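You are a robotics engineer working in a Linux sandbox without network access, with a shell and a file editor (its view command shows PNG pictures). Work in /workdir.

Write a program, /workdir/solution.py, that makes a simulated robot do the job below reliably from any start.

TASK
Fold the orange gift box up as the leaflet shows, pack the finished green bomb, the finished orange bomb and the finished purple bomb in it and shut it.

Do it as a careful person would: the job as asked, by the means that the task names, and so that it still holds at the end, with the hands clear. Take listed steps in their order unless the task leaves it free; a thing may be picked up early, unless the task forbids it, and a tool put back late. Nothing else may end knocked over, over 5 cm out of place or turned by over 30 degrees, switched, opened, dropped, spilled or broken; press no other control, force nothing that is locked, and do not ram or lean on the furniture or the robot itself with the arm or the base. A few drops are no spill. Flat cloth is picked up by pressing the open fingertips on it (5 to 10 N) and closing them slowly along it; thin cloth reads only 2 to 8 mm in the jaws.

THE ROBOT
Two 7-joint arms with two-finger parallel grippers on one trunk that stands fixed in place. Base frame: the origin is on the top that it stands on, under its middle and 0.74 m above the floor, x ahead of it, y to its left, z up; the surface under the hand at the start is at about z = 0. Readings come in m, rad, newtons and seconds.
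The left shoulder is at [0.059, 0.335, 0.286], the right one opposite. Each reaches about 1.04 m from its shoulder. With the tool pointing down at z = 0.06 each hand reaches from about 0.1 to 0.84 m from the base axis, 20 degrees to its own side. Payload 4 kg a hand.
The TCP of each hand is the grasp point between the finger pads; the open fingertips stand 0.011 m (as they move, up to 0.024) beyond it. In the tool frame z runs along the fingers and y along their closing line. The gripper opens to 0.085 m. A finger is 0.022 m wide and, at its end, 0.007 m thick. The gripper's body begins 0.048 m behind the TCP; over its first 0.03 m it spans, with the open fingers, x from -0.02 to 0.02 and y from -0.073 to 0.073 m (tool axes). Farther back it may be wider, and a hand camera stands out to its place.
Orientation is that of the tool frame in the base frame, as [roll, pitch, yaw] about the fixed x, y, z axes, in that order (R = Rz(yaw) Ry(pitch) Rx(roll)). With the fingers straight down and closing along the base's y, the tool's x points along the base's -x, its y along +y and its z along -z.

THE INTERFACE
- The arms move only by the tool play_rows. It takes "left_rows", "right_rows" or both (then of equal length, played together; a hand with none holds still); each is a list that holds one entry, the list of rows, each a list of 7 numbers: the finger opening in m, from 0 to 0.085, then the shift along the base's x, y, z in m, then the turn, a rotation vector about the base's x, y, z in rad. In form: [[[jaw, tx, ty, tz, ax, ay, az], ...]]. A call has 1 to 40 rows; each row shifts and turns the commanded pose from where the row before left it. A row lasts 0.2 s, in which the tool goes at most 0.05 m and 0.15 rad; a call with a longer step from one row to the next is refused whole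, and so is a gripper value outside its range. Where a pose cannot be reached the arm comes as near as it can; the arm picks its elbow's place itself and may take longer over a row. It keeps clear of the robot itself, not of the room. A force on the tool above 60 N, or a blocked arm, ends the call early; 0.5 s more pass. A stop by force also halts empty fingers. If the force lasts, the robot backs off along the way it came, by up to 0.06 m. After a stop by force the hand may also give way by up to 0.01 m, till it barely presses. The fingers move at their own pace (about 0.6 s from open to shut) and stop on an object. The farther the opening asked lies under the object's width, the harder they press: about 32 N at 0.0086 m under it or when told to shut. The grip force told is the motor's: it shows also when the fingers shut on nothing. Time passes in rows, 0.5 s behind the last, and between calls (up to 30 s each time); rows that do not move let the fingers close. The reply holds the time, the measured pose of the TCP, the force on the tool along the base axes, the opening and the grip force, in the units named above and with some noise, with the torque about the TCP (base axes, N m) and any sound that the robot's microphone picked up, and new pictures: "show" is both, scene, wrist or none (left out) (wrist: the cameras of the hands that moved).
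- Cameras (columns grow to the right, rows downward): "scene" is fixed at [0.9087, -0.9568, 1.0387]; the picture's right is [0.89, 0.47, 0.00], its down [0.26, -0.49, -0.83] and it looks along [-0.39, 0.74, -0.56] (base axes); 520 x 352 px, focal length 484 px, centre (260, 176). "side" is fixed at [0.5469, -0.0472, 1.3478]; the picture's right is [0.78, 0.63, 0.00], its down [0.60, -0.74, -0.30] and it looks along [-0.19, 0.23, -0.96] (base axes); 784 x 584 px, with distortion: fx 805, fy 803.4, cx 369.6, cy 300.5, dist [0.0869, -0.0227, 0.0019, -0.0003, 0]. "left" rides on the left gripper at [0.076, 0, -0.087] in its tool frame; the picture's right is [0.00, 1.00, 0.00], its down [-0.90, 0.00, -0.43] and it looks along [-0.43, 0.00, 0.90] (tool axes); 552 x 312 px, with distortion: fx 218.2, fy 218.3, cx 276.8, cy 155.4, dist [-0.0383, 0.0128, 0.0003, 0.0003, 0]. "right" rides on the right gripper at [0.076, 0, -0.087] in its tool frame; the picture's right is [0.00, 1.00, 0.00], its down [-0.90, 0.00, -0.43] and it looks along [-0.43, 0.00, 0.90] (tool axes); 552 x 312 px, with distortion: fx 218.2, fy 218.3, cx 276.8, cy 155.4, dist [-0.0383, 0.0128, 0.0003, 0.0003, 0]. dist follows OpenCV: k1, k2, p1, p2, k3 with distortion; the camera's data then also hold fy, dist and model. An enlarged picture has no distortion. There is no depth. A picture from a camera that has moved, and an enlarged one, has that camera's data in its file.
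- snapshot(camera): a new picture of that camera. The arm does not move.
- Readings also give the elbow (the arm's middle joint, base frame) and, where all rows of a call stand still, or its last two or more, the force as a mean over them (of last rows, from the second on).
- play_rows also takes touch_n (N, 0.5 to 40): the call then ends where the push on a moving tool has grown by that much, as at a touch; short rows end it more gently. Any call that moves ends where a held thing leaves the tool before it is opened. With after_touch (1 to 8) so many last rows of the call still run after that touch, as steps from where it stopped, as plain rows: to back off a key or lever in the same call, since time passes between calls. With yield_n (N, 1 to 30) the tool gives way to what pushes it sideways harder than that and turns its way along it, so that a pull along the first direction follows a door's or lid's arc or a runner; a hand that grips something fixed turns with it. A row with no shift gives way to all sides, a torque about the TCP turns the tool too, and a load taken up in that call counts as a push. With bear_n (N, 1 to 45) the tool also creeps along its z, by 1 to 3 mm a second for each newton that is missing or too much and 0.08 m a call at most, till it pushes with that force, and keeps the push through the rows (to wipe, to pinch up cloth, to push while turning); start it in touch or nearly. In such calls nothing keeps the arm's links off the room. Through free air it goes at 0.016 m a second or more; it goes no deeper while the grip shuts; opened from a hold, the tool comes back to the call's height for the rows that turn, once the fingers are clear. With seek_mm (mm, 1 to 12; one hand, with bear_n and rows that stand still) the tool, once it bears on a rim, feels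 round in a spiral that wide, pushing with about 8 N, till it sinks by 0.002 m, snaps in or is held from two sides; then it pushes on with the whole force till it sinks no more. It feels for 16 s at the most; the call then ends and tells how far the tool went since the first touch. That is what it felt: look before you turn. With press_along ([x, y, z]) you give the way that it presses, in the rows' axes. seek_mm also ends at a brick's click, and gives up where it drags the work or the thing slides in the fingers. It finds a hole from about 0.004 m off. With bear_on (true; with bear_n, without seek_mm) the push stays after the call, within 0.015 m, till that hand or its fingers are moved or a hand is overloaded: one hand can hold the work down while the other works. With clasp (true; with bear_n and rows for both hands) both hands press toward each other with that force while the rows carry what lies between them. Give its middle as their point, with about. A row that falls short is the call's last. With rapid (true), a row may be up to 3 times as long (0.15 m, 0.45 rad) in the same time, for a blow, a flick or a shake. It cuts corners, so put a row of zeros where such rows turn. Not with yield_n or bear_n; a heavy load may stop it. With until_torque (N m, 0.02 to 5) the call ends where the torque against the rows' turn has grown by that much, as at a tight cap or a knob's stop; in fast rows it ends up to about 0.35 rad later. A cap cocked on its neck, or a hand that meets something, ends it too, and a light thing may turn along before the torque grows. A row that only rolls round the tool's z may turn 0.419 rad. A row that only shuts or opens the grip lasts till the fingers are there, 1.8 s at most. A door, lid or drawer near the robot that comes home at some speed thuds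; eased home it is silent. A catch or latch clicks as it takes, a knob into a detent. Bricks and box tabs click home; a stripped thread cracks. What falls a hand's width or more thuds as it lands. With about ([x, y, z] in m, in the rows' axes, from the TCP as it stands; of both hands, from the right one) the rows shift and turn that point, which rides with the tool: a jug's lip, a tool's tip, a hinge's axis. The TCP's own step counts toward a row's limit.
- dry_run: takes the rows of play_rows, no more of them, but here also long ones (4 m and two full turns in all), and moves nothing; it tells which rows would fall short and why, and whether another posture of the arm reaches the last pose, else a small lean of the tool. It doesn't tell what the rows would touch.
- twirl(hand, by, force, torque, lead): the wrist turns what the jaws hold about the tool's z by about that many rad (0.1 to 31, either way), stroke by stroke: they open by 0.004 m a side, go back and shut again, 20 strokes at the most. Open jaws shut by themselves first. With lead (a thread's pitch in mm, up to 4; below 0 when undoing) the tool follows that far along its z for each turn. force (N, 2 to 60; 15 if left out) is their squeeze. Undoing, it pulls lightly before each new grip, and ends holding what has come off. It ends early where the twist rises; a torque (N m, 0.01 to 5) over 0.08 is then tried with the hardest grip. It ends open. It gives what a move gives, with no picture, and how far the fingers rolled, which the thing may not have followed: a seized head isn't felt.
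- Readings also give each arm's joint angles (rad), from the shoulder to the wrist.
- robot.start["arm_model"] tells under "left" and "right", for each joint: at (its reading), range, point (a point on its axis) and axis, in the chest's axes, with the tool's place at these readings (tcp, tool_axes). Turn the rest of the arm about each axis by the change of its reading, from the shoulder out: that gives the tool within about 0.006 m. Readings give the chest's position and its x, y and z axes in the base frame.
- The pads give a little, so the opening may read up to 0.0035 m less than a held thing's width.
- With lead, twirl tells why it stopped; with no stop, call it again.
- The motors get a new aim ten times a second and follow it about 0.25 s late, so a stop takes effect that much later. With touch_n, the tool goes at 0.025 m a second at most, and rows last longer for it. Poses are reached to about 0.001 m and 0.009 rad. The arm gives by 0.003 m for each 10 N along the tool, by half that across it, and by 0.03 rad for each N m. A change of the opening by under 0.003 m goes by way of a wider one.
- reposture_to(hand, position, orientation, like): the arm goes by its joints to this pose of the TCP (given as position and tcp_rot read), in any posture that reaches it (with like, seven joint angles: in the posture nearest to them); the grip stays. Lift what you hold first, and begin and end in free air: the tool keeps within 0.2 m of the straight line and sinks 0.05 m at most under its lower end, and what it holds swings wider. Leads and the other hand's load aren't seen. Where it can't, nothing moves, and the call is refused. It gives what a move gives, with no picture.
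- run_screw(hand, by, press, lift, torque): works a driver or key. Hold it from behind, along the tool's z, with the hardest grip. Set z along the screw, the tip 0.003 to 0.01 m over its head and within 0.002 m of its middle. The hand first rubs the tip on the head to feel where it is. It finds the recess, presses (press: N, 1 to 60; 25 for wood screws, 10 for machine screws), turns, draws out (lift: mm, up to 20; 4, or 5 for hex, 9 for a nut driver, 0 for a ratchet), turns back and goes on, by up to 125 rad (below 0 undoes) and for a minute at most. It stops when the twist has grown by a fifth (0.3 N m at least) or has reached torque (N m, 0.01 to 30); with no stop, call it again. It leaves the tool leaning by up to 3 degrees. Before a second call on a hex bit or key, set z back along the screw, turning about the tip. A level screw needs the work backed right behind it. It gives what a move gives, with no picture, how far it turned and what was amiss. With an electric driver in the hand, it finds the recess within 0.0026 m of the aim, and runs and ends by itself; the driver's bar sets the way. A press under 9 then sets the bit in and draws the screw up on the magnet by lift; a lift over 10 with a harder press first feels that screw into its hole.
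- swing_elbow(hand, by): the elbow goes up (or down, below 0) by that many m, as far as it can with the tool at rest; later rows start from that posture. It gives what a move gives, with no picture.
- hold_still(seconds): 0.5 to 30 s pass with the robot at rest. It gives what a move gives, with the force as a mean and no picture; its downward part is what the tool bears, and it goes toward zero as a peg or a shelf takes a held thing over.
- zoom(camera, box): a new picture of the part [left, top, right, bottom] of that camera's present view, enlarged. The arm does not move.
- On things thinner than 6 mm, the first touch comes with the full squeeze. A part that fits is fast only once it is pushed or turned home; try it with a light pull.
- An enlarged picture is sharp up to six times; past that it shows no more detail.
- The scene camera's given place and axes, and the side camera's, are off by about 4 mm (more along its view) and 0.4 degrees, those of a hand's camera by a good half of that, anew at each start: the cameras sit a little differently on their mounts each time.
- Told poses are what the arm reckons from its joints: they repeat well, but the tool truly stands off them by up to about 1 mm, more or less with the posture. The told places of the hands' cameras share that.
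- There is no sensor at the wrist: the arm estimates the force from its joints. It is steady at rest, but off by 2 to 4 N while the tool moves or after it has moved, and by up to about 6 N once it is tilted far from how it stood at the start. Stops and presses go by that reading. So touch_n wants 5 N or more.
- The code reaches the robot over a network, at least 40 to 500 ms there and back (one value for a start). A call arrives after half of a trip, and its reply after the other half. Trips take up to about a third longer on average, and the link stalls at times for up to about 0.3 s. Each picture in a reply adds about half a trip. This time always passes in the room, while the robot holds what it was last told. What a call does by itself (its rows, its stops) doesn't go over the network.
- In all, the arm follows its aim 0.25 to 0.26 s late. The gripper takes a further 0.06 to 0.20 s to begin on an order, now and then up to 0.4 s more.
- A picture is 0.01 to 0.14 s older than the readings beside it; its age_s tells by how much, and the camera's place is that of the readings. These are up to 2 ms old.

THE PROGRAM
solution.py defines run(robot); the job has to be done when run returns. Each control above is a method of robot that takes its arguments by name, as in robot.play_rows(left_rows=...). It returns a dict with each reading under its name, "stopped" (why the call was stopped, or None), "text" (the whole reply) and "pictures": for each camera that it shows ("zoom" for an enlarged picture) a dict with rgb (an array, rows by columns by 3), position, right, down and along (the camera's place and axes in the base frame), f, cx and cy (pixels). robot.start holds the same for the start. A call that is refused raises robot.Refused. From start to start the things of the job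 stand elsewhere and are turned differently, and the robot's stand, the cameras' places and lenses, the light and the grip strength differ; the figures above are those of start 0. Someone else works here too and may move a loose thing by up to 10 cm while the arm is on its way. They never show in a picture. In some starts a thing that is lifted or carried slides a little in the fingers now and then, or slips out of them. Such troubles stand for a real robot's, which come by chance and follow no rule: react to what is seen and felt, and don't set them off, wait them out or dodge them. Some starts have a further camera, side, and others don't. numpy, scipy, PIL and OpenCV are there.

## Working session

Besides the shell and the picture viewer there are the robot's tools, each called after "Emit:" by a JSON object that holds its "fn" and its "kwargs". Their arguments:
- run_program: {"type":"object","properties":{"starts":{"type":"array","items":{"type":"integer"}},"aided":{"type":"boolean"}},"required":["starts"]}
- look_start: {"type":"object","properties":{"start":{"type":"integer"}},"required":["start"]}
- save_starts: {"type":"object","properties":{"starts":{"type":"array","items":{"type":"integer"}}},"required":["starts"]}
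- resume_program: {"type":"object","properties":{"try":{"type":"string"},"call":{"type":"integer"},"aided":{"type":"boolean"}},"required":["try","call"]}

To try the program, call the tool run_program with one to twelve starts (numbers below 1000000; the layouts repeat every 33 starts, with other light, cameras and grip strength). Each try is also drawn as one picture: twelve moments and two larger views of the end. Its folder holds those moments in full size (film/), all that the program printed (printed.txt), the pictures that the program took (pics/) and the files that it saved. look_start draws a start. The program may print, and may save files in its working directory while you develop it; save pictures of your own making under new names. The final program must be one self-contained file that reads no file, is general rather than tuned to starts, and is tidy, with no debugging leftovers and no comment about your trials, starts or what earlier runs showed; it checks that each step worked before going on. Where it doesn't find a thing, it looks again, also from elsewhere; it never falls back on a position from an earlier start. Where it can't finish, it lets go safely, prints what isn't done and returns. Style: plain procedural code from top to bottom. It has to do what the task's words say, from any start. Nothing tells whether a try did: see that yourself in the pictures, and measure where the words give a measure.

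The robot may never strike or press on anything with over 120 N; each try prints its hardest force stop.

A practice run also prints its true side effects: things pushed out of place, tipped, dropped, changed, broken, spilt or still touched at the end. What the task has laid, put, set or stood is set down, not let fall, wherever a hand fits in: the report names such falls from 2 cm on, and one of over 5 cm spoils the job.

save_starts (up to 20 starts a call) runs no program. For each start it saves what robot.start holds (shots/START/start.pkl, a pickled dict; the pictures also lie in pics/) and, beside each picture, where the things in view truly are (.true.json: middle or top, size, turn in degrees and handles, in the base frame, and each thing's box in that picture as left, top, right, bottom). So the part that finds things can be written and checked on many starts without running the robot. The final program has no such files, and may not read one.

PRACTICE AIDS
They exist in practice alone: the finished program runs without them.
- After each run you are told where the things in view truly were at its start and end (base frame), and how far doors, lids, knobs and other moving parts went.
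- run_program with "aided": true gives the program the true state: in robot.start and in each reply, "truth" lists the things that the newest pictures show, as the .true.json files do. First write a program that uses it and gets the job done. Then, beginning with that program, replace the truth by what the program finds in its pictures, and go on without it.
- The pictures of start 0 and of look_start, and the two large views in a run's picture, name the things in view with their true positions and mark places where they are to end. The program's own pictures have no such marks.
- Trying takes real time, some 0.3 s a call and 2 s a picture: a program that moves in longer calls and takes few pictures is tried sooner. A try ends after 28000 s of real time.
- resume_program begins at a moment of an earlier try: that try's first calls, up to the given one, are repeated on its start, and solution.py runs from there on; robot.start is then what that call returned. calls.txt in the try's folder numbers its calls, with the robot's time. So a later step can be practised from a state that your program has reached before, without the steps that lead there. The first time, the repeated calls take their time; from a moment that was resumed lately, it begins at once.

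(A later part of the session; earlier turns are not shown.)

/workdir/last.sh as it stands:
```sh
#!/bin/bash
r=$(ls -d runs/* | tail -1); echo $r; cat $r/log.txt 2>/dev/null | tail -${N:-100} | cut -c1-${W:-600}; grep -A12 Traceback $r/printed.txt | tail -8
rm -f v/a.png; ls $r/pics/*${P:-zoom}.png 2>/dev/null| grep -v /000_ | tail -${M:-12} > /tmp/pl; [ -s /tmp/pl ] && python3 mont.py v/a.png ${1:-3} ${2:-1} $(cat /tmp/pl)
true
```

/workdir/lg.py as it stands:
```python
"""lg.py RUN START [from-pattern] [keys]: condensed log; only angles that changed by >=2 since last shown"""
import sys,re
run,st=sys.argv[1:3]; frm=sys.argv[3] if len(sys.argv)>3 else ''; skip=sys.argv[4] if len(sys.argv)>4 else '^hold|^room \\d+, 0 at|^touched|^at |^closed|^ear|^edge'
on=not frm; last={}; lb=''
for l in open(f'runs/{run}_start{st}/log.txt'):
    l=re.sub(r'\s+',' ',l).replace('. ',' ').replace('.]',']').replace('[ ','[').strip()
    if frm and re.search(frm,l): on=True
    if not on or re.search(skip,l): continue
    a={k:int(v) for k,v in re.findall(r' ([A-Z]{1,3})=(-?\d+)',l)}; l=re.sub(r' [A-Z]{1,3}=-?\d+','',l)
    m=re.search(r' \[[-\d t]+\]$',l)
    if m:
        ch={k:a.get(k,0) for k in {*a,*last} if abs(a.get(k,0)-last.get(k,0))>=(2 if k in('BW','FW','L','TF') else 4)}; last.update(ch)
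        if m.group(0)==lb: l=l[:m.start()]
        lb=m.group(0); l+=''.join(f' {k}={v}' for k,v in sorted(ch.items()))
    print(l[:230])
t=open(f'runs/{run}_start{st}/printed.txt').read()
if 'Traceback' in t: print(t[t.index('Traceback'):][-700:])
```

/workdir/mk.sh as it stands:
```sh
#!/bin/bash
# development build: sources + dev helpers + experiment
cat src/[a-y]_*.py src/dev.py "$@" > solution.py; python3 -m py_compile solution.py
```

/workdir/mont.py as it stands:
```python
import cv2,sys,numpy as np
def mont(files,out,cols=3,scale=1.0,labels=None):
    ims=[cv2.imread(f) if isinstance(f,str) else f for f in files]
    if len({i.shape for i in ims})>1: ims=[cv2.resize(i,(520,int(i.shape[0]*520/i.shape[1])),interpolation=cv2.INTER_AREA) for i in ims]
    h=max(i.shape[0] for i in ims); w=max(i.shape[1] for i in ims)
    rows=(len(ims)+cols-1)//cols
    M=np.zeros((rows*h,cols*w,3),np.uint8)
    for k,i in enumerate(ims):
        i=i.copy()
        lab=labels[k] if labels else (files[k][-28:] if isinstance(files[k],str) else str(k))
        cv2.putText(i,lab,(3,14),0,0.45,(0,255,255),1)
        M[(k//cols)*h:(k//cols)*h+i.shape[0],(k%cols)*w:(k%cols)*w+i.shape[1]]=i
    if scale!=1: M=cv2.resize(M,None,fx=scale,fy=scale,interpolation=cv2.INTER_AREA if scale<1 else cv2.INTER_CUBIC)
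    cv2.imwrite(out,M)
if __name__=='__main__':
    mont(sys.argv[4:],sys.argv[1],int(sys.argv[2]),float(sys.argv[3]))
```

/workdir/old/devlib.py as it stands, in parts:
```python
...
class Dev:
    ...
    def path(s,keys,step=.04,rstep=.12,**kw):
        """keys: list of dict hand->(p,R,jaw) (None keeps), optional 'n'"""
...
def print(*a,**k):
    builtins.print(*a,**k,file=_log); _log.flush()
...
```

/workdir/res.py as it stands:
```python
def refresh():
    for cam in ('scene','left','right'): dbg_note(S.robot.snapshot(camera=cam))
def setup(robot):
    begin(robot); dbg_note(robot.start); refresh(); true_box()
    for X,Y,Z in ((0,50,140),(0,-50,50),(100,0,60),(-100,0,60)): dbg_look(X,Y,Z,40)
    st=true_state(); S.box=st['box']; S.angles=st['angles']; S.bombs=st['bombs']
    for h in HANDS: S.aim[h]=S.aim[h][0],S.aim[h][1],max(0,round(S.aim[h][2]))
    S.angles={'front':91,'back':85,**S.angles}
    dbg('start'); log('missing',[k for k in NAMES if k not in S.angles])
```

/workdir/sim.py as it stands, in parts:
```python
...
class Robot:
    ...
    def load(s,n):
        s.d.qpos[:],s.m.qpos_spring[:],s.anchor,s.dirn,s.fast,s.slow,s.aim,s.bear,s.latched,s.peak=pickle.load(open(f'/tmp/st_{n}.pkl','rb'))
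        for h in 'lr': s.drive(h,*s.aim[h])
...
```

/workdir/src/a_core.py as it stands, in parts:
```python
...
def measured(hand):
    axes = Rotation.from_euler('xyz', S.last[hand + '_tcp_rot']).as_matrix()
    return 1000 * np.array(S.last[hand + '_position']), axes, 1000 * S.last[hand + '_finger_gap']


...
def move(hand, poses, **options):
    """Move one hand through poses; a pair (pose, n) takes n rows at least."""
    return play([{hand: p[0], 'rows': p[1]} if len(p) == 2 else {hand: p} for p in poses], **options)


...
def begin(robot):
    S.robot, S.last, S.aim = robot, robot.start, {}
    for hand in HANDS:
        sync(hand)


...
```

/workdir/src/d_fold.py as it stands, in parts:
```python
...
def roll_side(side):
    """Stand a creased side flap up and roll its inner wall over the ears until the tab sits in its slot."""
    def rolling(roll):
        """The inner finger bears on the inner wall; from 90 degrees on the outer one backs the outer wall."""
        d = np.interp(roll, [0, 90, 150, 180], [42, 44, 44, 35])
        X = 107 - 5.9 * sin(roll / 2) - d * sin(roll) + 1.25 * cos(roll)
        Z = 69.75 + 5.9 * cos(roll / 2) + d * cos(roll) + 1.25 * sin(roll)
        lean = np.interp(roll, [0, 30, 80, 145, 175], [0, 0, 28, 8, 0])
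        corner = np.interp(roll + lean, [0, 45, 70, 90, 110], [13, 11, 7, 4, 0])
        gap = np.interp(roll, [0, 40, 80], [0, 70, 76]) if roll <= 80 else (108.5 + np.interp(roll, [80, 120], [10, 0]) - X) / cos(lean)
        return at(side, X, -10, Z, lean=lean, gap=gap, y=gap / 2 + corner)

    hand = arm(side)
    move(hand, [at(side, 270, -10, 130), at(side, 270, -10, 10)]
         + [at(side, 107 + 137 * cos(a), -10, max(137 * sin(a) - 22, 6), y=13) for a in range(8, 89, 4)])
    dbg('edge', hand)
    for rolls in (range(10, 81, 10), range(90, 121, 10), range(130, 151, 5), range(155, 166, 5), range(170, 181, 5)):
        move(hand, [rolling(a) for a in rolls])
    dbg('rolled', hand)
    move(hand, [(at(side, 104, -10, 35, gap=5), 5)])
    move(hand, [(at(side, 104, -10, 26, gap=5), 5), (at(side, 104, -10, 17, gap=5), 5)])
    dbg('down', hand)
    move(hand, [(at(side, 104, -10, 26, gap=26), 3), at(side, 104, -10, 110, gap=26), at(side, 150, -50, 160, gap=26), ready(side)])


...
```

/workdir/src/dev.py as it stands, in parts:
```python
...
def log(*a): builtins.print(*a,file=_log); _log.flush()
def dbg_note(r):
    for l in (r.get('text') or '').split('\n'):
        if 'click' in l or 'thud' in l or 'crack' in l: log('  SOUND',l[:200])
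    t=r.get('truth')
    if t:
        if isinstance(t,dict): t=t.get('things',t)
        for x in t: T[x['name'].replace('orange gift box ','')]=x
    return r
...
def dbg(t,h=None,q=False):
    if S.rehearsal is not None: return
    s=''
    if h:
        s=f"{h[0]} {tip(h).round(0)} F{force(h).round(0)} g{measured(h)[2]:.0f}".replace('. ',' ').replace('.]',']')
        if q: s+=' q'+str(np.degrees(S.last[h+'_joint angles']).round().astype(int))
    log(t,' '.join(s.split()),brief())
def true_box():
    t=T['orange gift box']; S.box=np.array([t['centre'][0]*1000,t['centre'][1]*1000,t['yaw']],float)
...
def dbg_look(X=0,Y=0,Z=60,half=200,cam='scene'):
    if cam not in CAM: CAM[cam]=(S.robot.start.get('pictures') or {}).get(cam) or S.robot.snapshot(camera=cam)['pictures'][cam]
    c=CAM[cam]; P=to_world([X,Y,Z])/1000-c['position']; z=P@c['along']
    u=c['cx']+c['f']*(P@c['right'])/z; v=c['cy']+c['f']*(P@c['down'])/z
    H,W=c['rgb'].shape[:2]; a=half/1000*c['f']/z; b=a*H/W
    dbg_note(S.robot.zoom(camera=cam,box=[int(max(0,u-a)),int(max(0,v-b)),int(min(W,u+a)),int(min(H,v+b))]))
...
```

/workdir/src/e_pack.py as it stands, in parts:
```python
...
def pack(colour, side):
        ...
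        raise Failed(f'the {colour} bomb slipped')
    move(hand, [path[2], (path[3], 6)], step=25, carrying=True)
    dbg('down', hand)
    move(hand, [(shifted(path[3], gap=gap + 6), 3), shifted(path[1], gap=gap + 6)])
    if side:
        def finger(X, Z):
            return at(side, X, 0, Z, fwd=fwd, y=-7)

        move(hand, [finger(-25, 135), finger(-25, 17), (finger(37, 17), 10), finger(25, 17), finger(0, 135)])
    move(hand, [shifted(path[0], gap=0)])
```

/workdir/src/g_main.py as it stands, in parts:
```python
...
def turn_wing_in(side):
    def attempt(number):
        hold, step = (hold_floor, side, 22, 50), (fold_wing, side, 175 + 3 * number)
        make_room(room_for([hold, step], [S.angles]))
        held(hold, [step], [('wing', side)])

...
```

```bash
cd /workdir; python3 lg.py 053 6; M=4 ./last.sh 2 >/dev/null
```

```text
start [344 -140 99] L=-22 LBE=89 LIW=88 LLW=99 LOW=90 LWT=91 RIW=95 RLW=100 ROW=90 RWT=84 TF=44
missing [('ear', 1, 1), ('ear', 1, -1), ('ear', -1, -1)]
upright l [-50 -1 165] F[-0 -0 4] g0 BW=91 FW=91 L=3 TF=98
a120 l [-51 -12 150] F[1 -1 3] g0 L=12 TF=111
r [-65 63 43] F[0 2 -1] g0
a140 l [-51 -23 137] F[1 -3 7] g0 [344 -140 99 t1] L=23 TF=114
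r [-65 64 43] F[-0 4 -1] g0
a156 l [-51 -37 118] F[-0 -5 7] g0 [343 -140 99 t1] L=38
r [-65 64 43] F[-0 5 -1] g0
a168 l [-49 -46 99] F[2 -6 5] g0 [341 -139 100] L=50
r [-65 65 43] F[-0 7 -2] g0
a178 l [-50 -49 88] F[-0 -6 7] g0 L=52
r [-65 65 43] F[-0 7 -2] g0
a188 l [-51 -52 75] F[-1 -7 8] g0
r [-65 65 43] F[-0 7 -2] g0
```

View /workdir/v/a.png

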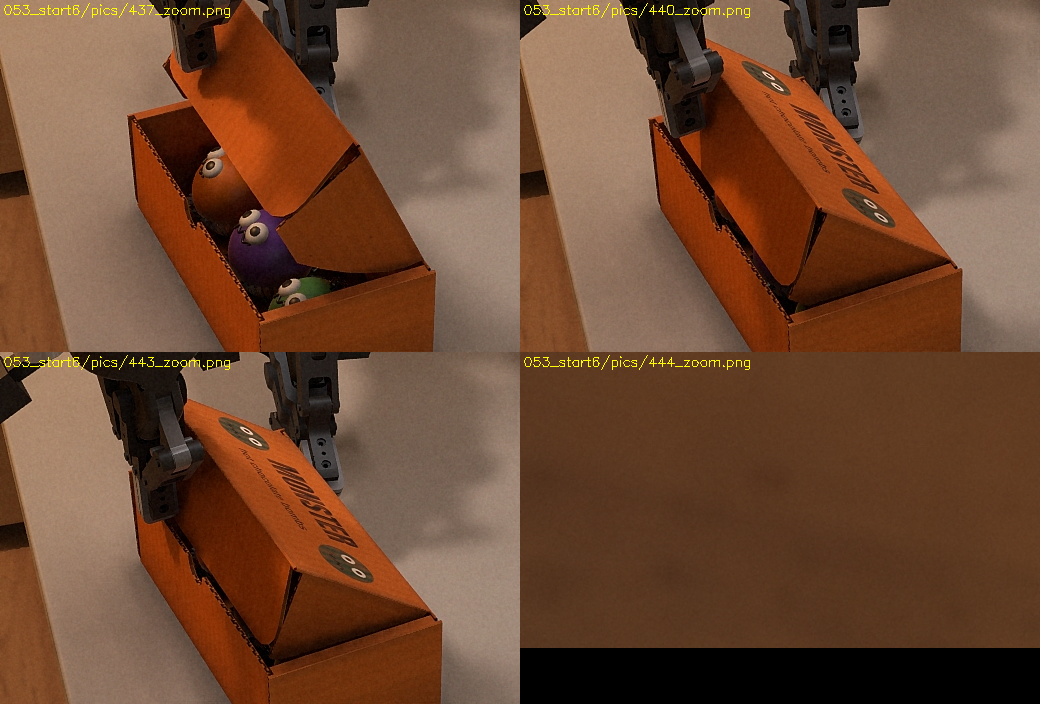

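```bash
cd /workdir; tail -5 runs/053_start6/calls.txt; cat > x2.py <<'EOF'
def run(robot):
    begin(robot); dbg_note(robot.start); S.box=np.array([341.,-139,100])
    dbg_look(-90,-45,70,45); dbg_look(90,-45,70,45)
    try:
        dbg_look(-90,-45,70,50,'side'); dbg_look(90,-45,70,50,'side')
    except Exception as e: log(e)
    robot.snapshot(camera='left')
EOF
./mk.sh aided.py res.py x2.py
python3 - <<'EOF'
import pickle,numpy as np
for s in (6,0):
    f=open(f'runs/050_start{s}/rec.pkl','rb'); R=[]
    while True:
        try: R.append(pickle.load(f))
        except EOFError: break
    for r in R[-6:]:
        b=r['truth']['box']; a=np.radians(b[2]); c,sn=np.cos(a),np.sin(a)
        print(s,r['tag'],b.round(),{k:(np.array([[c,sn],[-sn,c]])@(p[:2]-b[:2])).round() for k,p in r['truth']['bombs'].items()})
EOF
```

```text
389 1005.4 s zoom
390 1007.4 s play_rows
391 1009.1 s play_rows
392 1009.3 s zoom
393 1009.7 s zoom
6 bomb [ 344. -140.   99.] {'green': array([72., -7.]), 'orange': array([-63.,  -1.]), 'purple': array([409.,   6.])}
6 bomb [ 344. -140.   99.] {'green': array([72., -7.]), 'orange': array([-63.,  -1.]), 'purple': array([409.,   6.])}
6 bomb [ 344. -140.   99.] {'green': array([72., -7.]), 'orange': array([-63.,  -1.]), 'purple': array([ 2., -3.])}
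6 look [ 344. -140.   99.] {'green': array([72., -7.]), 'orange': array([-63.,  -1.]), 'purple': array([ 2., -3.])}
6 look [ 344. -140.   99.] {'green': array([72., -7.]), 'orange': array([-63.,  -1.]), 'purple': array([ 2., -3.])}
6 look [ 351. -139.  101.] {'green': array([64., -4.]), 'orange': array([-62.,  -1.]), 'purple': array([ 3., -3.])}
0 bomb [374. 105.  81.] {'green': array([72., -2.]), 'orange': array([-67.,  -5.]), 'purple': array([454., 295.])}
0 bomb [374. 105.  81.] {'green': array([72., -2.]), 'orange': array([-67.,  -5.]), 'purple': array([454., 295.])}
0 bomb [374. 105.  81.] {'green': array([72., -2.]), 'orange': array([-67.,  -5.]), 'purple': array([ 0., -1.])}
0 look [374. 105.  81.] {'green': array([72., -2.]), 'orange': array([-67.,  -5.]), 'purple': array([ 0., -1.])}
0 look [374. 105.  81.] {'green': array([72., -2.]), 'orange': array([-67.,  -5.]), 'purple': array([ 0., -1.])}
0 look [383. 104.  79.] {'green': array([63., -1.]), 'orange': array([-66.,  -4.]), 'purple': array([-0.,  2.])}
```

Emit:
{"fn": "resume_program", "kwargs": {"try": "053_start6", "call": 392, "aided": true}}

```text
start 6: the program ran to its end; ended at 1012 s after 7 calls; force stops 0; side effects: giftbox front is still touched; giftbox back is still touched; giftbox flap is still touched; picture: runs/054_start6/film.png
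truly, at the start (base frame, m): orange gift box middle [0.31, -0.227, 0.001], turned 61.0 degrees; finished green bomb middle [0.393, 0.239, 0.038], turned 96.0 degrees; orange gift box inside top [0.307, -0.225, 0.003], turned 61.0 degrees; finished orange bomb middle [0.303, 0.245, 0.038], turned 74.0 degrees; finished purple bomb middle [0.213, 0.252, 0.038], turned 91.0 degrees; orange gift box right front ear middle [0.445, -0.156, 0.001], turned to -0.0 degrees (shut 90.0, open 0.0); orange gift box right outer wall middle [0.379, -0.103, 0.001], turned to -0.0 degrees (shut 90.0, open 0.0); orange gift box right wall top middle [0.397, -0.07, 0.001], turned to -0.0 degrees (shut 90.0, open 0.0); orange gift box front wall middle [0.385, -0.268, 0.001], turned to 0.0 degrees (shut 90.0, open 0.0); orange gift box right inner wall middle [0.415, -0.039, 0.001], turned to -0.0 degrees (shut 90.0, open 0.0); orange gift box right back ear middle [0.299, -0.075, 0.001], turned to 0.0 degrees (shut 90.0, open 0.0); orange gift box back wall middle [0.236, -0.185, 0.001], turned to -0.0 degrees (shut 90.0, open 0.0); orange gift box left front ear middle [0.322, -0.378, 0.001], turned to -0.0 degrees (shut 90.0, open 0.0); orange gift box right lid wing middle [0.222, -0.037, 0.001], turned to 0.0 degrees (shut 90.0, open 0.0); gift board middle [0.303, 0.245, 0.006], turned 86.0 degrees; orange gift box left outer wall middle [0.242, -0.35, 0.001], turned to -0.0 degrees (shut 90.0, open 0.0)
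truly, at the end (base frame, m): orange gift box middle [0.339, -0.138, 0.001], turned 101.0 degrees; finished green bomb middle [0.332, -0.07, 0.029], turned 93.0 degrees; finished purple bomb middle [0.342, -0.135, 0.029], turned 95.0 degrees; orange gift box tuck flap middle [0.375, -0.131, 0.095], turned to 113.9 degrees (shut 90.0, open 0.0); orange gift box left lid wing middle [0.361, -0.229, 0.077], turned to 98.6 degrees (shut 90.0, open 0.0); orange gift box left inner wall middle [0.358, -0.238, 0.036], turned to 88.0 degrees (shut 90.0, open 0.0); orange gift box left wall top middle [0.358, -0.241, 0.07], turned to 91.4 degrees (shut 90.0, open 0.0); orange gift box left outer wall middle [0.359, -0.244, 0.036], turned to 89.6 degrees (shut 90.0, open 0.0); orange gift box front wall middle [0.389, -0.129, 0.035], turned to 90.8 degrees (shut 90.0, open 0.0); orange gift box lid middle [0.33, -0.14, 0.098], turned to 55.8 degrees (shut 90.0, open 0.0); orange gift box back wall middle [0.289, -0.148, 0.036], turned to 90.4 degrees (shut 90.0, open 0.0); orange gift box right lid wing middle [0.326, -0.046, 0.077], turned to 99.8 degrees (shut 90.0, open 0.0); orange gift box right wall top middle [0.319, -0.036, 0.07], turned to 84.4 degrees (shut 90.0, open 0.0); orange gift box right front ear middle [0.347, -0.031, 0.034], turned to 89.5 degrees (shut 90.0, open 0.0); orange gift box right inner wall middle [0.32, -0.039, 0.037], turned to 94.9 degrees (shut 90.0, open 0.0); orange gift box right outer wall middle [0.318, -0.033, 0.036], turned to 89.6 degrees (shut 90.0, open 0.0)
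truly, parts that move: orange gift box right front ear turns from 90 (shut) to 0 (open) degrees: -0 at the start, -0 to 89.5 on the way, 89.5 at the end; orange gift box right outer wall turns from 90 (shut) to 0 (open) degrees: -0 at the start, -0 to 89.6 on the way, 89.6 at the end; orange gift box right wall top turns from 90 (shut) to 0 (open) degrees: -0 at the start, -0 to 84.4 on the way, 84.4 at the end; orange gift box front wall turns from 90 (shut) to 0 (open) degrees: 0 at the start, 0 to 90.8 on the way, 90.8 at the end; orange gift box right inner wall turns from 90 (shut) to 0 (open) degrees: -0 at the start, -0 to 94.9 on the way, 94.9 at the end; orange gift box right back ear turns from 90 (shut) to 0 (open) degrees: 0 at the start, 0 to 0 on the way, 0 at the end; orange gift box back wall turns from 90 (shut) to 0 (open) degrees: -0 at the start, -0 to 90.6 on the way, 90.4 at the end; orange gift box left front ear turns from 90 (shut) to 0 (open) degrees: -0 at the start, -0 to -0 on the way, -0 at the end
```

```bash
cd /workdir; cat runs/054_start6/log.txt; python3 mont.py v/a.png 2 1 $(ls runs/054_start6/pics/*zoom.png | tail -4) $(ls runs/054_start6/pics/*left.png | tail -1)
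```

```text
(no output)
```

View /workdir/v/a.png

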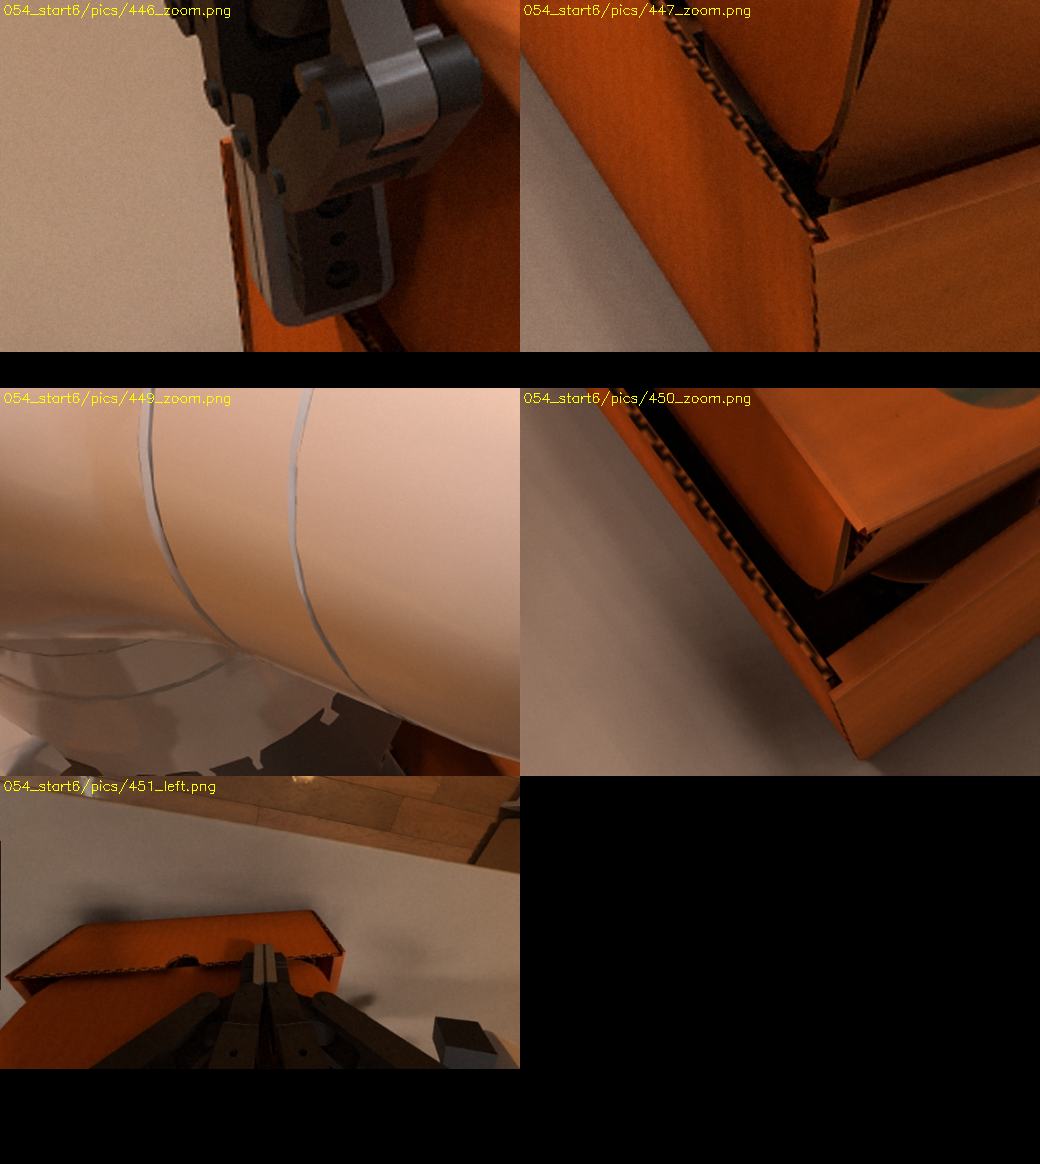

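```bash
cd /workdir; cat > x3.py <<'EOF'
def run(robot):
    begin(robot); dbg_note(robot.start); S.box=np.array([308.,-258,95]); dbg_note(robot.snapshot(camera='left')); true_box()
    side=1; hand='left'; S.aim[hand]=S.aim[hand][0],S.aim[hand][1],measured(hand)[2]
    dbg('rolled',hand)
    for Z in (35,24,14):
        move(hand, [(at(side, 104, -10, Z, gap=14), 3),(at(side, 104, -10, Z, gap=0), 6)]); dbg('pinched',hand)
        move(hand, [(at(side, 104, -10, Z-9, gap=0), 5)]); dbg('down',hand)
        if S.clicked: break
    move(hand, [(at(side, 104, -10, 26, gap=26), 3), at(side, 104, -10, 110, gap=26)]); dbg('off',hand)
EOF
./mk.sh aided.py res.py x3.py; python3 lg.py 050 10 'squaring' | tail -22
```

```text
SOUND heard: click
down r [-107 -11 22] F[-6 -1 12] g8 LWT=83
== rolling a side wall [306 -259 95]
lifted l [267 -22 4] F[1 1 -0] g0 [307 -259 95] ROW=13 RWT=5
== creasing a side flap
rolled l [102 -10 33] F[-4 -0 -4] g13 [308 -258 95] RIW=97 ROW=89 RWT=76
down l [104 -12 24] F[5 2 14] g9 RIW=109 RWT=70
== rolling a side wall [308 -259 95] RIW=103
room -27, 27 at [315 -272 88]
carried to [315 -272 88] r [29 -51 198] F[0 0 -0] g36 [315 -272 88]
== turning a wing in [316 -272 88] BW=82 RIW=60 RLW=92 ROW=51 RWT=56
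room -18, 28 at [290 -246 92]
carried to [290 -246 92] l [27 -51 196] F[1 1 -1] g36 [289 -245 92]
== turning a wing in [290 -247 92] LLW=92
room -22, 29 at [310 -186 88]
carried to [310 -186 88] l [33 -49 195] F[-2 2 0] g36 [309 -186 88]
bent r [-45 128 136] F[-2 -2 1] g0 [309 -187 88] L=-40 TF=-14
== creasing the tuck [309 -186 88] L=-22 ROW=44
bent r [-46 128 136] F[-0 -0 -1] g0 [310 -187 88] L=-40
== creasing the tuck L=-22
end
clock 917.6 {'green': array([485., 131., 38]), 'orange': array([395., 122., 38]), 'purple': array([305., 114., 38])}
```

Emit:
{"fn": "resume_program", "kwargs": {"try": "050_start10", "call": 248, "aided": true}}

```text
start 10: the program ran to its end; ended at 807 s after 9 calls; force stops 0; side effects: giftbox is still touched; giftbox left roll is still touched; giftbox left inner is still touched; picture: runs/055_start10/film.png
truly, at the start (base frame, m): orange gift box middle [0.182, -0.135, 0.001], turned 119.0 degrees; finished green bomb middle [0.196, 0.302, 0.038], turned -166.0 degrees; orange gift box inside top [0.178, -0.137, 0.003], turned 119.0 degrees; finished orange bomb middle [0.202, 0.212, 0.038], turned 172.0 degrees; finished purple bomb middle [0.207, 0.122, 0.038], turned -171.0 degrees; orange gift box left front ear middle [0.317, -0.204, 0.001], turned to -0.0 degrees (shut 90.0, open 0.0); orange gift box front wall middle [0.256, -0.093, 0.001], turned to 0.0 degrees (shut 90.0, open 0.0); orange gift box left outer wall middle [0.251, -0.258, 0.001], turned to -0.0 degrees (shut 90.0, open 0.0); orange gift box left wall top middle [0.269, -0.29, 0.001], turned to -0.0 degrees (shut 90.0, open 0.0); orange gift box left inner wall middle [0.287, -0.322, 0.001], turned to -0.0 degrees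 (shut 90.0, open 0.0); gift board middle [0.202, 0.212, 0.006], turned -176.0 degrees; orange gift box right front ear middle [0.193, 0.017, 0.001], turned to -0.0 degrees (shut 90.0, open 0.0); orange gift box left back ear middle [0.171, -0.286, 0.001], turned to 0.0 degrees (shut 90.0, open 0.0); orange gift box back wall middle [0.107, -0.176, 0.001], turned to -0.0 degrees (shut 90.0, open 0.0)
truly, at the end (base frame, m): orange gift box middle [0.308, -0.257, 0.001], turned 96.0 degrees; finished green bomb middle [0.196, 0.302, 0.038], turned -166.0 degrees; orange gift box inside top [0.304, -0.258, 0.003], turned 96.0 degrees; finished orange bomb middle [0.202, 0.212, 0.038], turned 172.0 degrees; finished purple bomb middle [0.207, 0.122, 0.038], turned -171.0 degrees; orange gift box left inner wall middle [0.319, -0.358, 0.037], turned to 95.6 degrees (shut 90.0, open 0.0); orange gift box front wall middle [0.359, -0.252, 0.035], turned to 90.1 degrees (shut 90.0, open 0.0); orange gift box right inner wall middle [0.296, -0.143, 0.069], turned to 55.9 degrees (shut 90.0, open 0.0); orange gift box left outer wall middle [0.32, -0.364, 0.036], turned to 89.6 degrees (shut 90.0, open 0.0); orange gift box left front ear middle [0.348, -0.358, 0.034], turned to 89.5 degrees (shut 90.0, open 0.0); orange gift box right lid wing middle [0.242, -0.141, 0.119], turned to 0.8 degrees (shut 90.0, open 0.0); orange gift box back wall middle [0.257, -0.263, 0.036], turned to 88.6 degrees (shut 90.0, open 0.0); orange gift box left back ear middle [0.29, -0.364, 0.034], turned to 89.5 degrees (shut 90.0, open 0.0); orange gift box left wall top middle [0.32, -0.361, 0.07], turned to 83.7 degrees (shut 90.0, open 0.0); orange gift box right wall top middle [0.292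, -0.11, 0.058], turned to 57.1 degrees (shut 90.0, open 0.0); orange gift box right front ear middle [0.326, -0.151, 0.034], turned to 90.5 degrees (shut 90.0, open 0.0)
truly, parts that move: orange gift box left front ear turns from 90 (shut) to 0 (open) degrees: -0 at the start, -45.1 to 157 on the way, 89.5 at the end; orange gift box front wall turns from 90 (shut) to 0 (open) degrees: 0 at the start, 0 to 154.4 on the way, 90.1 at the end; orange gift box left outer wall turns from 90 (shut) to 0 (open) degrees: -0 at the start, -0.1 to 90.4 on the way, 89.6 at the end; orange gift box left wall top turns from 90 (shut) to 0 (open) degrees: -0 at the start, -1.9 to 100.1 on the way, 83.7 at the end; orange gift box left inner wall turns from 90 (shut) to 0 (open) degrees: -0 at the start, -0.1 to 97.4 on the way, 95.6 at the end; orange gift box right front ear turns from 90 (shut) to 0 (open) degrees: -0 at the start, -45.1 to 155 on the way, 90.5 at the end; orange gift box left back ear turns from 90 (shut) to 0 (open) degrees: 0 at the start, -51.1 to 160.2 on the way, 89.5 at the end; orange gift box back wall turns from 90 (shut) to 0 (open) degrees: -0 at the start, -0.1 to 155.6 on the way, 88.6 at the end
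```

```bash
cd /workdir; cat runs/055_start10/log.txt | cut -c1-200
```

```text
rolled l [198 -50 218] F[-0 2 0] g0 [308 -258 95] BW=89 FW=90 LBE=90 LFE=90 LIW=96 LOW=90 LWT=83 RFE=90 RIW=103
pinched l [101 -13 42] F[-0 -4 7] g36 [308 -257 96] BW=89 FW=90 LBE=90 LFE=90 LIW=96 LOW=90 LWT=83 RBE=89 RFE=89 RIW=101 ROW=90 RWT=74
down l [101 -12 34] F[-0 -2 11] g35 [308 -257 96] BW=89 FW=90 LBE=90 LFE=90 LIW=96 LOW=90 LWT=83 RBE=89 RFE=89 RIW=100 ROW=90 RWT=74
pinched l [101 -12 34] F[ 1 -2 15] g35 [308 -257 96] BW=89 FW=90 LBE=90 LFE=90 LIW=96 LOW=90 LWT=83 RBE=89 RFE=89 RIW=96 ROW=89 RWT=77
down l [100 -12 34] F[ 7 1 28] g35 [308 -257 96] BW=89 FW=90 LBE=90 LFE=90 LIW=96 LOW=90 LWT=83 RBE=90 RFE=90 RIW=97 ROW=90 RWT=75
pinched l [ 99 -12 31] F[ 3 -0 24] g36 [308 -257 96] BW=89 FW=90 LBE=90 LFE=90 LIW=96 LOW=90 LWT=83 RBE=90 RFE=90 RIW=61 ROW=90 RWT=101
down l [ 99 -12 31] F[ 8 0 40] g36 [308 -257 96] BW=89 FW=90 LBE=90 LFE=90 LIW=96 LOW=90 LWT=83 RBE=90 RFE=90 RIW=60 ROW=90 RWT=101
off l [105 -10 108] F[-2 -0 0] g35 [308 -257 96] BW=89 FW=90 LBE=90 LFE=90 LIW=96 LOW=90 LWT=84 RBE=92 RFE=90 RIW=56 ROW=88 RWT=57
```

```bash
cd /workdir; sed -n 228,256p runs/050_start10/calls.txt | tr '\n' ';'; head -3 runs/050_start10/calls.txt
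```

```text
228 631.8 s play_rows;229 635.9 s play_rows;230 636.0 s snapshot;231 636.2 s snapshot;232 637.1 s play_rows;233 637.3 s snapshot;234 637.5 s snapshot;235 642.0 s play_rows;236 644.1 s play_rows;237 646.0 s play_rows;238 646.1 s snapshot;239 646.3 s snapshot;240 654.4 s play_rows;241 657.1 s play_rows;242 658.7 s play_rows;243 660.4 s play_rows;244 661.6 s play_rows;245 662.9 s play_rows;246 664.8 s play_rows;247 667.5 s play_rows;248 672.1 s play_rows;249 673.2 s play_rows;250 674.4 s play_rows;251 678.5 s play_rows;252 678.6 s snapshot;253 678.8 s snapshot;254 687.3 s play_rows;255 691.5 s play_rows;256 693.8 s play_rows;1 8.3 s reposture_to
2 16.1 s reposture_to
3 17.8 s play_rows
```

Emit:
{"fn": "resume_program", "kwargs": {"try": "050_start10", "call": 245, "aided": true}}

```text
start 10: the program ran to its end; ended at 675 s after 4 calls; force stops 0; side effects: giftbox is still touched; giftbox left inner is still touched; picture: runs/056_start10/film.png
truly, at the start (base frame, m): orange gift box middle [0.182, -0.135, 0.001], turned 119.0 degrees; finished green bomb middle [0.196, 0.302, 0.038], turned -166.0 degrees; orange gift box inside top [0.178, -0.137, 0.003], turned 119.0 degrees; finished orange bomb middle [0.202, 0.212, 0.038], turned 172.0 degrees; finished purple bomb middle [0.207, 0.122, 0.038], turned -171.0 degrees; orange gift box left front ear middle [0.317, -0.204, 0.001], turned to -0.0 degrees (shut 90.0, open 0.0); orange gift box front wall middle [0.256, -0.093, 0.001], turned to 0.0 degrees (shut 90.0, open 0.0); orange gift box left outer wall middle [0.251, -0.258, 0.001], turned to -0.0 degrees (shut 90.0, open 0.0); orange gift box left wall top middle [0.269, -0.29, 0.001], turned to -0.0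 degrees (shut 90.0, open 0.0); orange gift box left inner wall middle [0.287, -0.322, 0.001], turned to -0.0 degrees (shut 90.0, open 0.0); gift board middle [0.202, 0.212, 0.006], turned -176.0 degrees; orange gift box right front ear middle [0.193, 0.017, 0.001], turned to -0.0 degrees (shut 90.0, open 0.0); orange gift box left back ear middle [0.171, -0.286, 0.001], turned to 0.0 degrees (shut 90.0, open 0.0); orange gift box back wall middle [0.107, -0.176, 0.001], turned to -0.0 degrees (shut 90.0, open 0.0)
truly, at the end (base frame, m): orange gift box middle [0.308, -0.258, 0.001], turned 95.0 degrees; finished green bomb middle [0.196, 0.302, 0.038], turned -166.0 degrees; orange gift box inside top [0.304, -0.258, 0.003], turned 95.0 degrees; finished orange bomb middle [0.202, 0.212, 0.038], turned 172.0 degrees; finished purple bomb middle [0.207, 0.122, 0.038], turned -171.0 degrees; orange gift box left inner wall middle [0.318, -0.358, 0.037], turned to 96.0 degrees (shut 90.0, open 0.0); orange gift box front wall middle [0.359, -0.253, 0.035], turned to 90.1 degrees (shut 90.0, open 0.0); orange gift box right wall top middle [0.298, -0.154, 0.07], turned to 83.0 degrees (shut 90.0, open 0.0); orange gift box left outer wall middle [0.318, -0.365, 0.036], turned to 89.6 degrees (shut 90.0, open 0.0); orange gift box left front ear middle [0.346, -0.359, 0.034], turned to 89.5 degrees (shut 90.0, open 0.0); orange gift box right lid wing middle [0.243, -0.141, 0.119], turned to 0.9 degrees (shut 90.0, open 0.0); orange gift box back wall middle [0.256, -0.263, 0.036], turned to 88.6 degrees (shut 90.0, open 0.0); orange gift box left back ear middle [0.289, -0.364, 0.034], turned to 89.6 degrees (shut 90.0, open 0.0); orange gift box left wall top middle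 [0.318, -0.362, 0.07], turned to 83.4 degrees (shut 90.0, open 0.0); orange gift box right inner wall middle [0.299, -0.157, 0.037], turned to 96.3 degrees (shut 90.0, open 0.0); orange gift box right outer wall middle [0.298, -0.151, 0.036], turned to 89.6 degrees (shut 90.0, open 0.0)
truly, parts that move: orange gift box left front ear turns from 90 (shut) to 0 (open) degrees: -0 at the start, -45.1 to 157 on the way, 89.5 at the end; orange gift box front wall turns from 90 (shut) to 0 (open) degrees: 0 at the start, 0 to 154.4 on the way, 90.1 at the end; orange gift box left outer wall turns from 90 (shut) to 0 (open) degrees: -0 at the start, -0.1 to 90.4 on the way, 89.6 at the end; orange gift box left wall top turns from 90 (shut) to 0 (open) degrees: -0 at the start, -1.9 to 100.1 on the way, 83.4 at the end; orange gift box left inner wall turns from 90 (shut) to 0 (open) degrees: -0 at the start, -0.1 to 97.4 on the way, 96 at the end; orange gift box right front ear turns from 90 (shut) to 0 (open) degrees: -0 at the start, -45.1 to 155 on the way, 89.7 at the end; orange gift box left back ear turns from 90 (shut) to 0 (open) degrees: 0 at the start, -51.1 to 160.2 on the way, 89.6 at the end; orange gift box back wall turns from 90 (shut) to 0 (open) degrees: -0 at the start, -0.1 to 155.6 on the way, 88.6 at the end
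```

```bash
cd /workdir; python3 lg.py 056 10
```

```text
rolled l [101 -9 33] F[-4 -0 -4] g13 [308 -258 95] BW=89 FW=90 LBE=90 LFE=90 LIW=96 LOW=90 RBE=89 RFE=89 RIW=97 ROW=89 RWT=76
pinched l [104 -10 35] F[-4 0 -1] g8 RIW=108 RWT=72
SOUND heard: click
down l [103 -10 34] F[1 3 13] g8 RIW=97 RWT=83
off l [105 -10 111] F[-2 1 -1] g26 LWT=83
```

```bash
cd /workdir; python3 - <<'EOF'
import re
p='src/d_fold.py'; s=open(p).read()
s=s.replace("""    move(hand, [(at(side, 104, -10, 35, gap=5), 5)])
    move(hand, [(at(side, 104, -10, 26, gap=5), 5), (at(side, 104, -10, 17, gap=5), 5)])
    dbg('down', hand)
""","""    S.clicked = False
    for Z in (35, 24, 14):
        move(hand, [(at(side, 104, -10, Z, gap=14), 3), (at(side, 104, -10, Z), 6)])
        move(hand, [(at(side, 104, -10, Z - 9), 5)])
        dbg('down', hand)
        if S.clicked:
            break
""")
open(p,'w').write(s)
p='src/e_pack.py'; s=open(p).read()
s=s.replace("(finger(37, 17), 10), finger(25, 17)","(finger(31, 17), 10), finger(20, 17)")
open(p,'w').write(s)
p='src/g_main.py'; s=open(p).read()
s=s.replace("(fold_wing, side, 175 + 3 * number)","(fold_wing, side, 171 + 3 * number)")
open(p,'w').write(s)
EOF
python3 - <<'EOF'
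import pickle,numpy as np,cv2,glob,sys
sys.path.insert(0,'/workdir')
from mont import mont
def load(p):
    f=open(p,'rb'); R=[]
    while True:
        try: R.append(pickle.load(f))
        except EOFError: return R
R=load('/workdir/runs/050_start6/rec.pkl')
print(len(R))
for i,r in enumerate(R): print(i,r['tag'],r['arg'] if r['arg'] else '',int(r['holder']),list(r['pics']),end=' | ')
print({k:(v if k!='rgb' else 0) for k,v in R[0]['pics']['left'].items()})
EOF
```

```text
66
0 survey  0 ['left', 'right'] | 1 calibrate  0 ['left', 'right'] | 2 calibrate  0 ['left', 'right'] | 3 calibrate  0 ['left', 'right'] | 4 above  0 ['left', 'right'] | 5 above  0 ['left', 'right'] | 6 above  0 ['left', 'right'] | 7 above  0 ['left', 'right'] | 8 look  0 ['left', 'right'] | 9 look  1 ['left', 'right'] | 10 look ('front',) 0 ['left', 'right'] | 11 look  0 ['left', 'right'] | 12 look  1 ['left', 'right'] | 13 look ('front', 'back', 'lid') 0 ['left', 'right'] | 14 look  0 ['left', 'right'] | 15 look  1 ['left', 'right'] | 16 look ('back', 'lid') 0 ['left', 'right'] | 17 look  0 ['left', 'right'] | 18 look  1 ['left', 'right'] | 19 look ('front',) 0 ['left', 'right'] | 20 look  0 ['left', 'right'] | 21 look  1 ['left', 'right'] | 22 look (('ear', 1, 1), ('ear', 1, -1), 'front', 'back') 0 ['left', 'right'] | 23 look  0 ['left', 'right'] | 24 look  1 ['left', 'right'] | 25 look (('ear', -1, 1), ('ear', -1, -1), 'front', 'back') 0 ['left', 'right'] | 26 look  0 ['left', 'right'] | 27 look  1 ['left', 'right'] | 28 look (('outer', -1), 'front', 'back') 0 ['left', 'right'] | 29 look  0 ['left', 'right'] | 30 look  1 ['left', 'right'] | 31 look ('front', 'back') 0 ['left', 'right'] | 32 look  0 ['left', 'right'] | 33 look  1 ['left', 'right'] | 34 look (('outer', -1), ('top', -1), ('inner',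 -1), 'front', 'back') 0 ['left', 'right'] | 35 look  0 ['left', 'right'] | 36 look  1 ['left', 'right'] | 37 look (('outer', 1), 'front', 'back') 0 ['left', 'right'] | 38 look  0 ['left', 'right'] | 39 look  1 ['left', 'right'] | 40 look (('outer', 1), ('top', 1), ('inner', 1), 'front', 'back') 0 ['left', 'right'] | 41 look  0 ['left', 'right'] | 42 look  1 ['left', 'right'] | 43 look (('wing', 1),) 0 ['left', 'right'] | 44 look  0 ['left', 'right'] | 45 look  1 ['left', 'right'] | 46 look (('wing', -1),) 0 ['left', 'right'] | 47 look  0 ['left', 'right'] | 48 look  1 ['left', 'right'] | 49 look ('lid', 'tuck') 0 ['left', 'right'] | 50 look  0 ['left', 'right'] | 51 bomb green 0 ['left'] | 52 bomb green 0 ['left'] | 53 bomb green 0 ['left', 'right'] | 54 look  0 ['left', 'right'] | 55 bomb orange 0 ['right'] | 56 bomb orange 0 ['right'] | 57 bomb orange 0 ['left', 'right'] | 58 look  0 ['left', 'right'] | 59 bomb purple 0 ['right'] | 60 bomb purple 0 ['right'] | 61 bomb purple 0 ['right'] | 62 bomb purple 0 ['left', 'right'] | 63 look  0 ['left', 'right'] | 64 look ('lid', 'tuck') 0 ['left', 'right'] | 65 look ('lid', 'tuck') 0 ['left', 'right'] | {'position': array([0.5157, 0.18  , 0.51  ]), 'right': array([-1.9e-03, -1.0e+00,  3.0e-04]), 'down': array([-0.902 ,  0.0018,  0.4317]), 'along': array([-4.317e-01,  5.000e-04, -9.020e-01]), 'f': 218.2, 'cx': 276.8, 'cy': 155.4, 'fy': 218.3, 'dist': array([-0.0383,  0.0128,  0.0003,  0.0003,  0.    ]), 'model': 'radial', 'age_s': 0.04, 'rgb': 0}
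```

```bash
cd /workdir; cat > recs.py <<'EOF'
import pickle,numpy as np,cv2,glob
def load(p):
    if not p.endswith('.pkl'): p=f'/workdir/runs/{p}/rec.pkl'
    f=open(p,'rb'); R=[]
    while True:
        try: r=pickle.load(f)
        except EOFError: return R
        for c in r['pics'].values(): c['rgb']=cv2.imdecode(c['rgb'],1)
        R.append(r)
EOF
python3 - <<'EOF'
import sys; sys.path.insert(0,'/workdir')
from recs import *; from mont import mont
R=load('050_start6')
ims=[];lab=[]
for i in (1,13,22,27,37,49):
    for h in('left','right'): ims.append(R[i]['pics'][h]['rgb'][...,::-1]); lab.append(f'{i} {h}')
mont(ims,'/workdir/v/a.png',3,1,lab)
EOF
```

```text
(no output)
```

View /workdir/v/a.png

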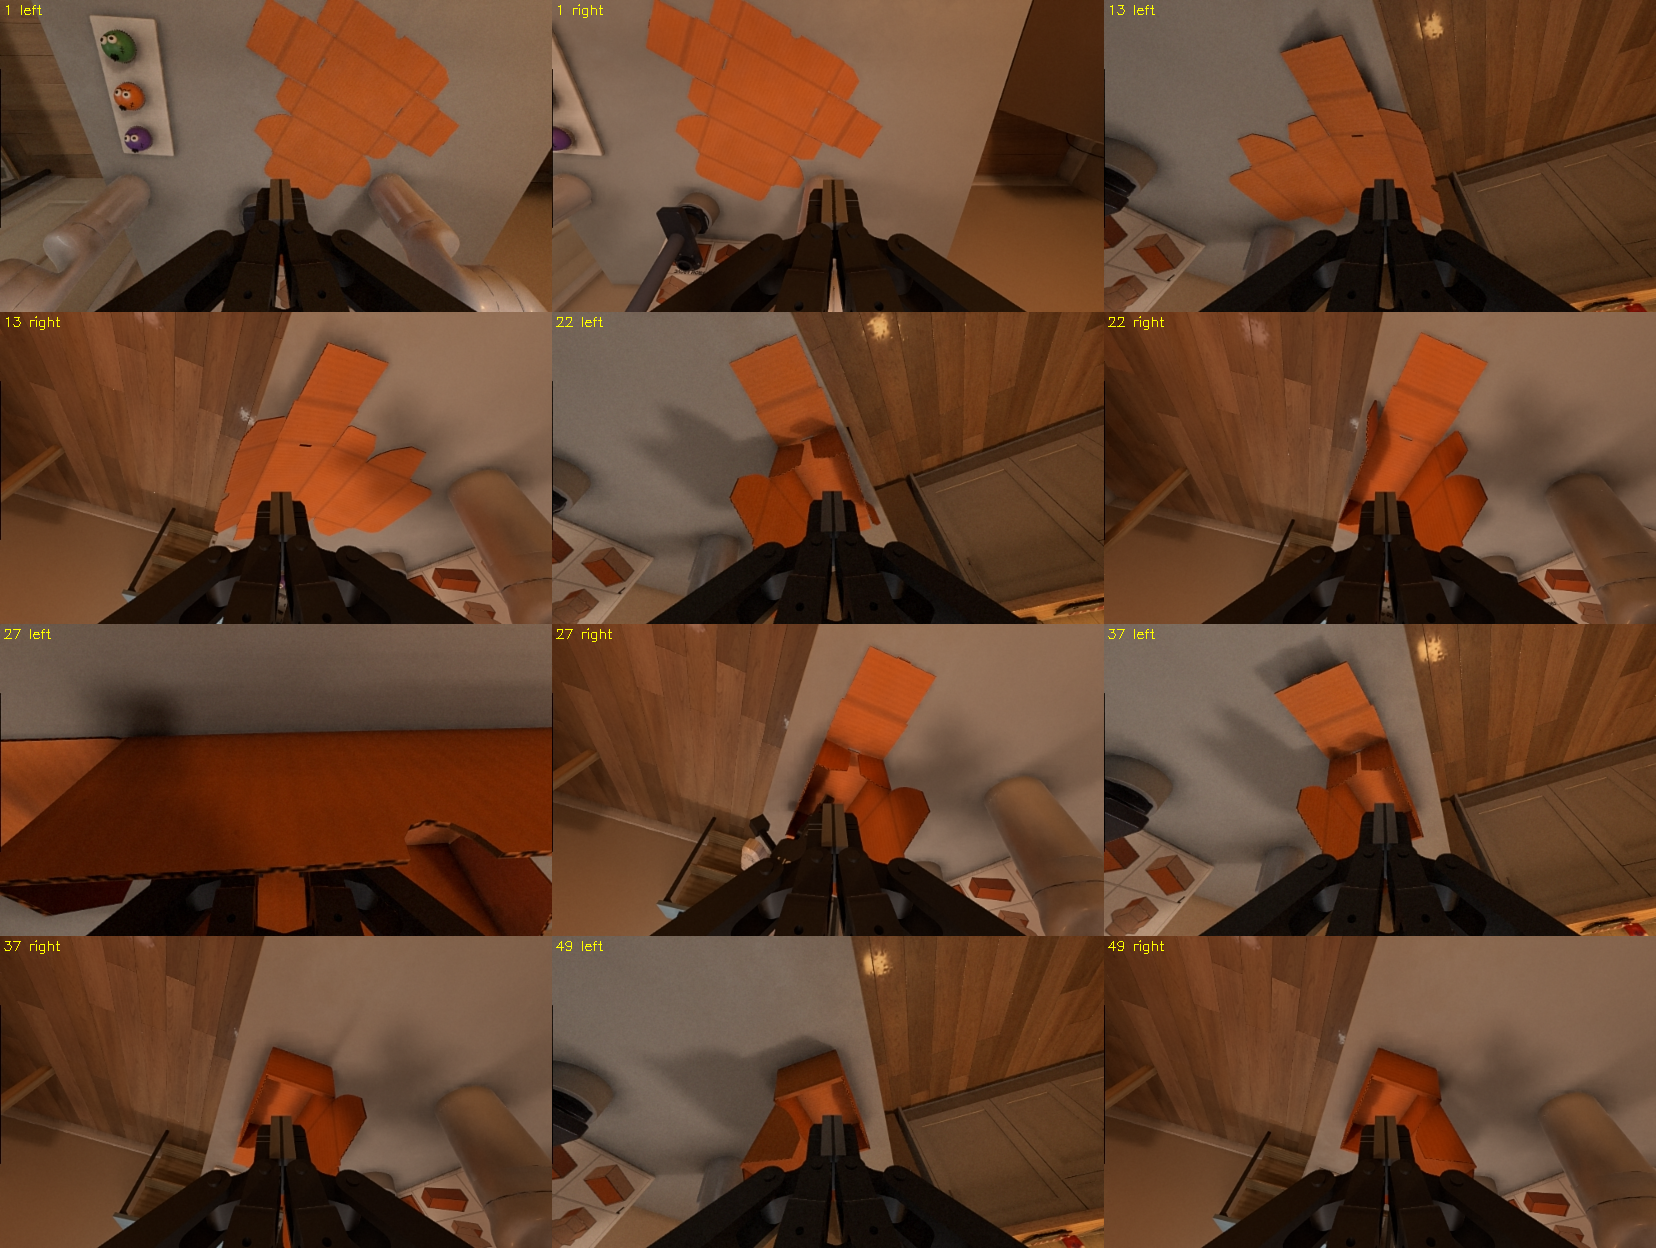

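```bash
cd /workdir; python3 - <<'EOF'
import sys; sys.path.insert(0,'/workdir')
from recs import *; from mont import mont
R=load('050_start6')
ims=['start0/pics/000_right.png',R[51]['pics']['left']['rgb'][...,::-1],R[52]['pics']['left']['rgb'][...,::-1],R[0]['pics']['left']['rgb'][...,::-1],R[0]['pics']['right']['rgb'][...,::-1],R[63]['pics']['right']['rgb'][...,::-1]]
mont(ims,'/workdir/v/a.png',3,1,['0','51','52','0l','0r','63'])
EOF
```

```text
(no output)
```

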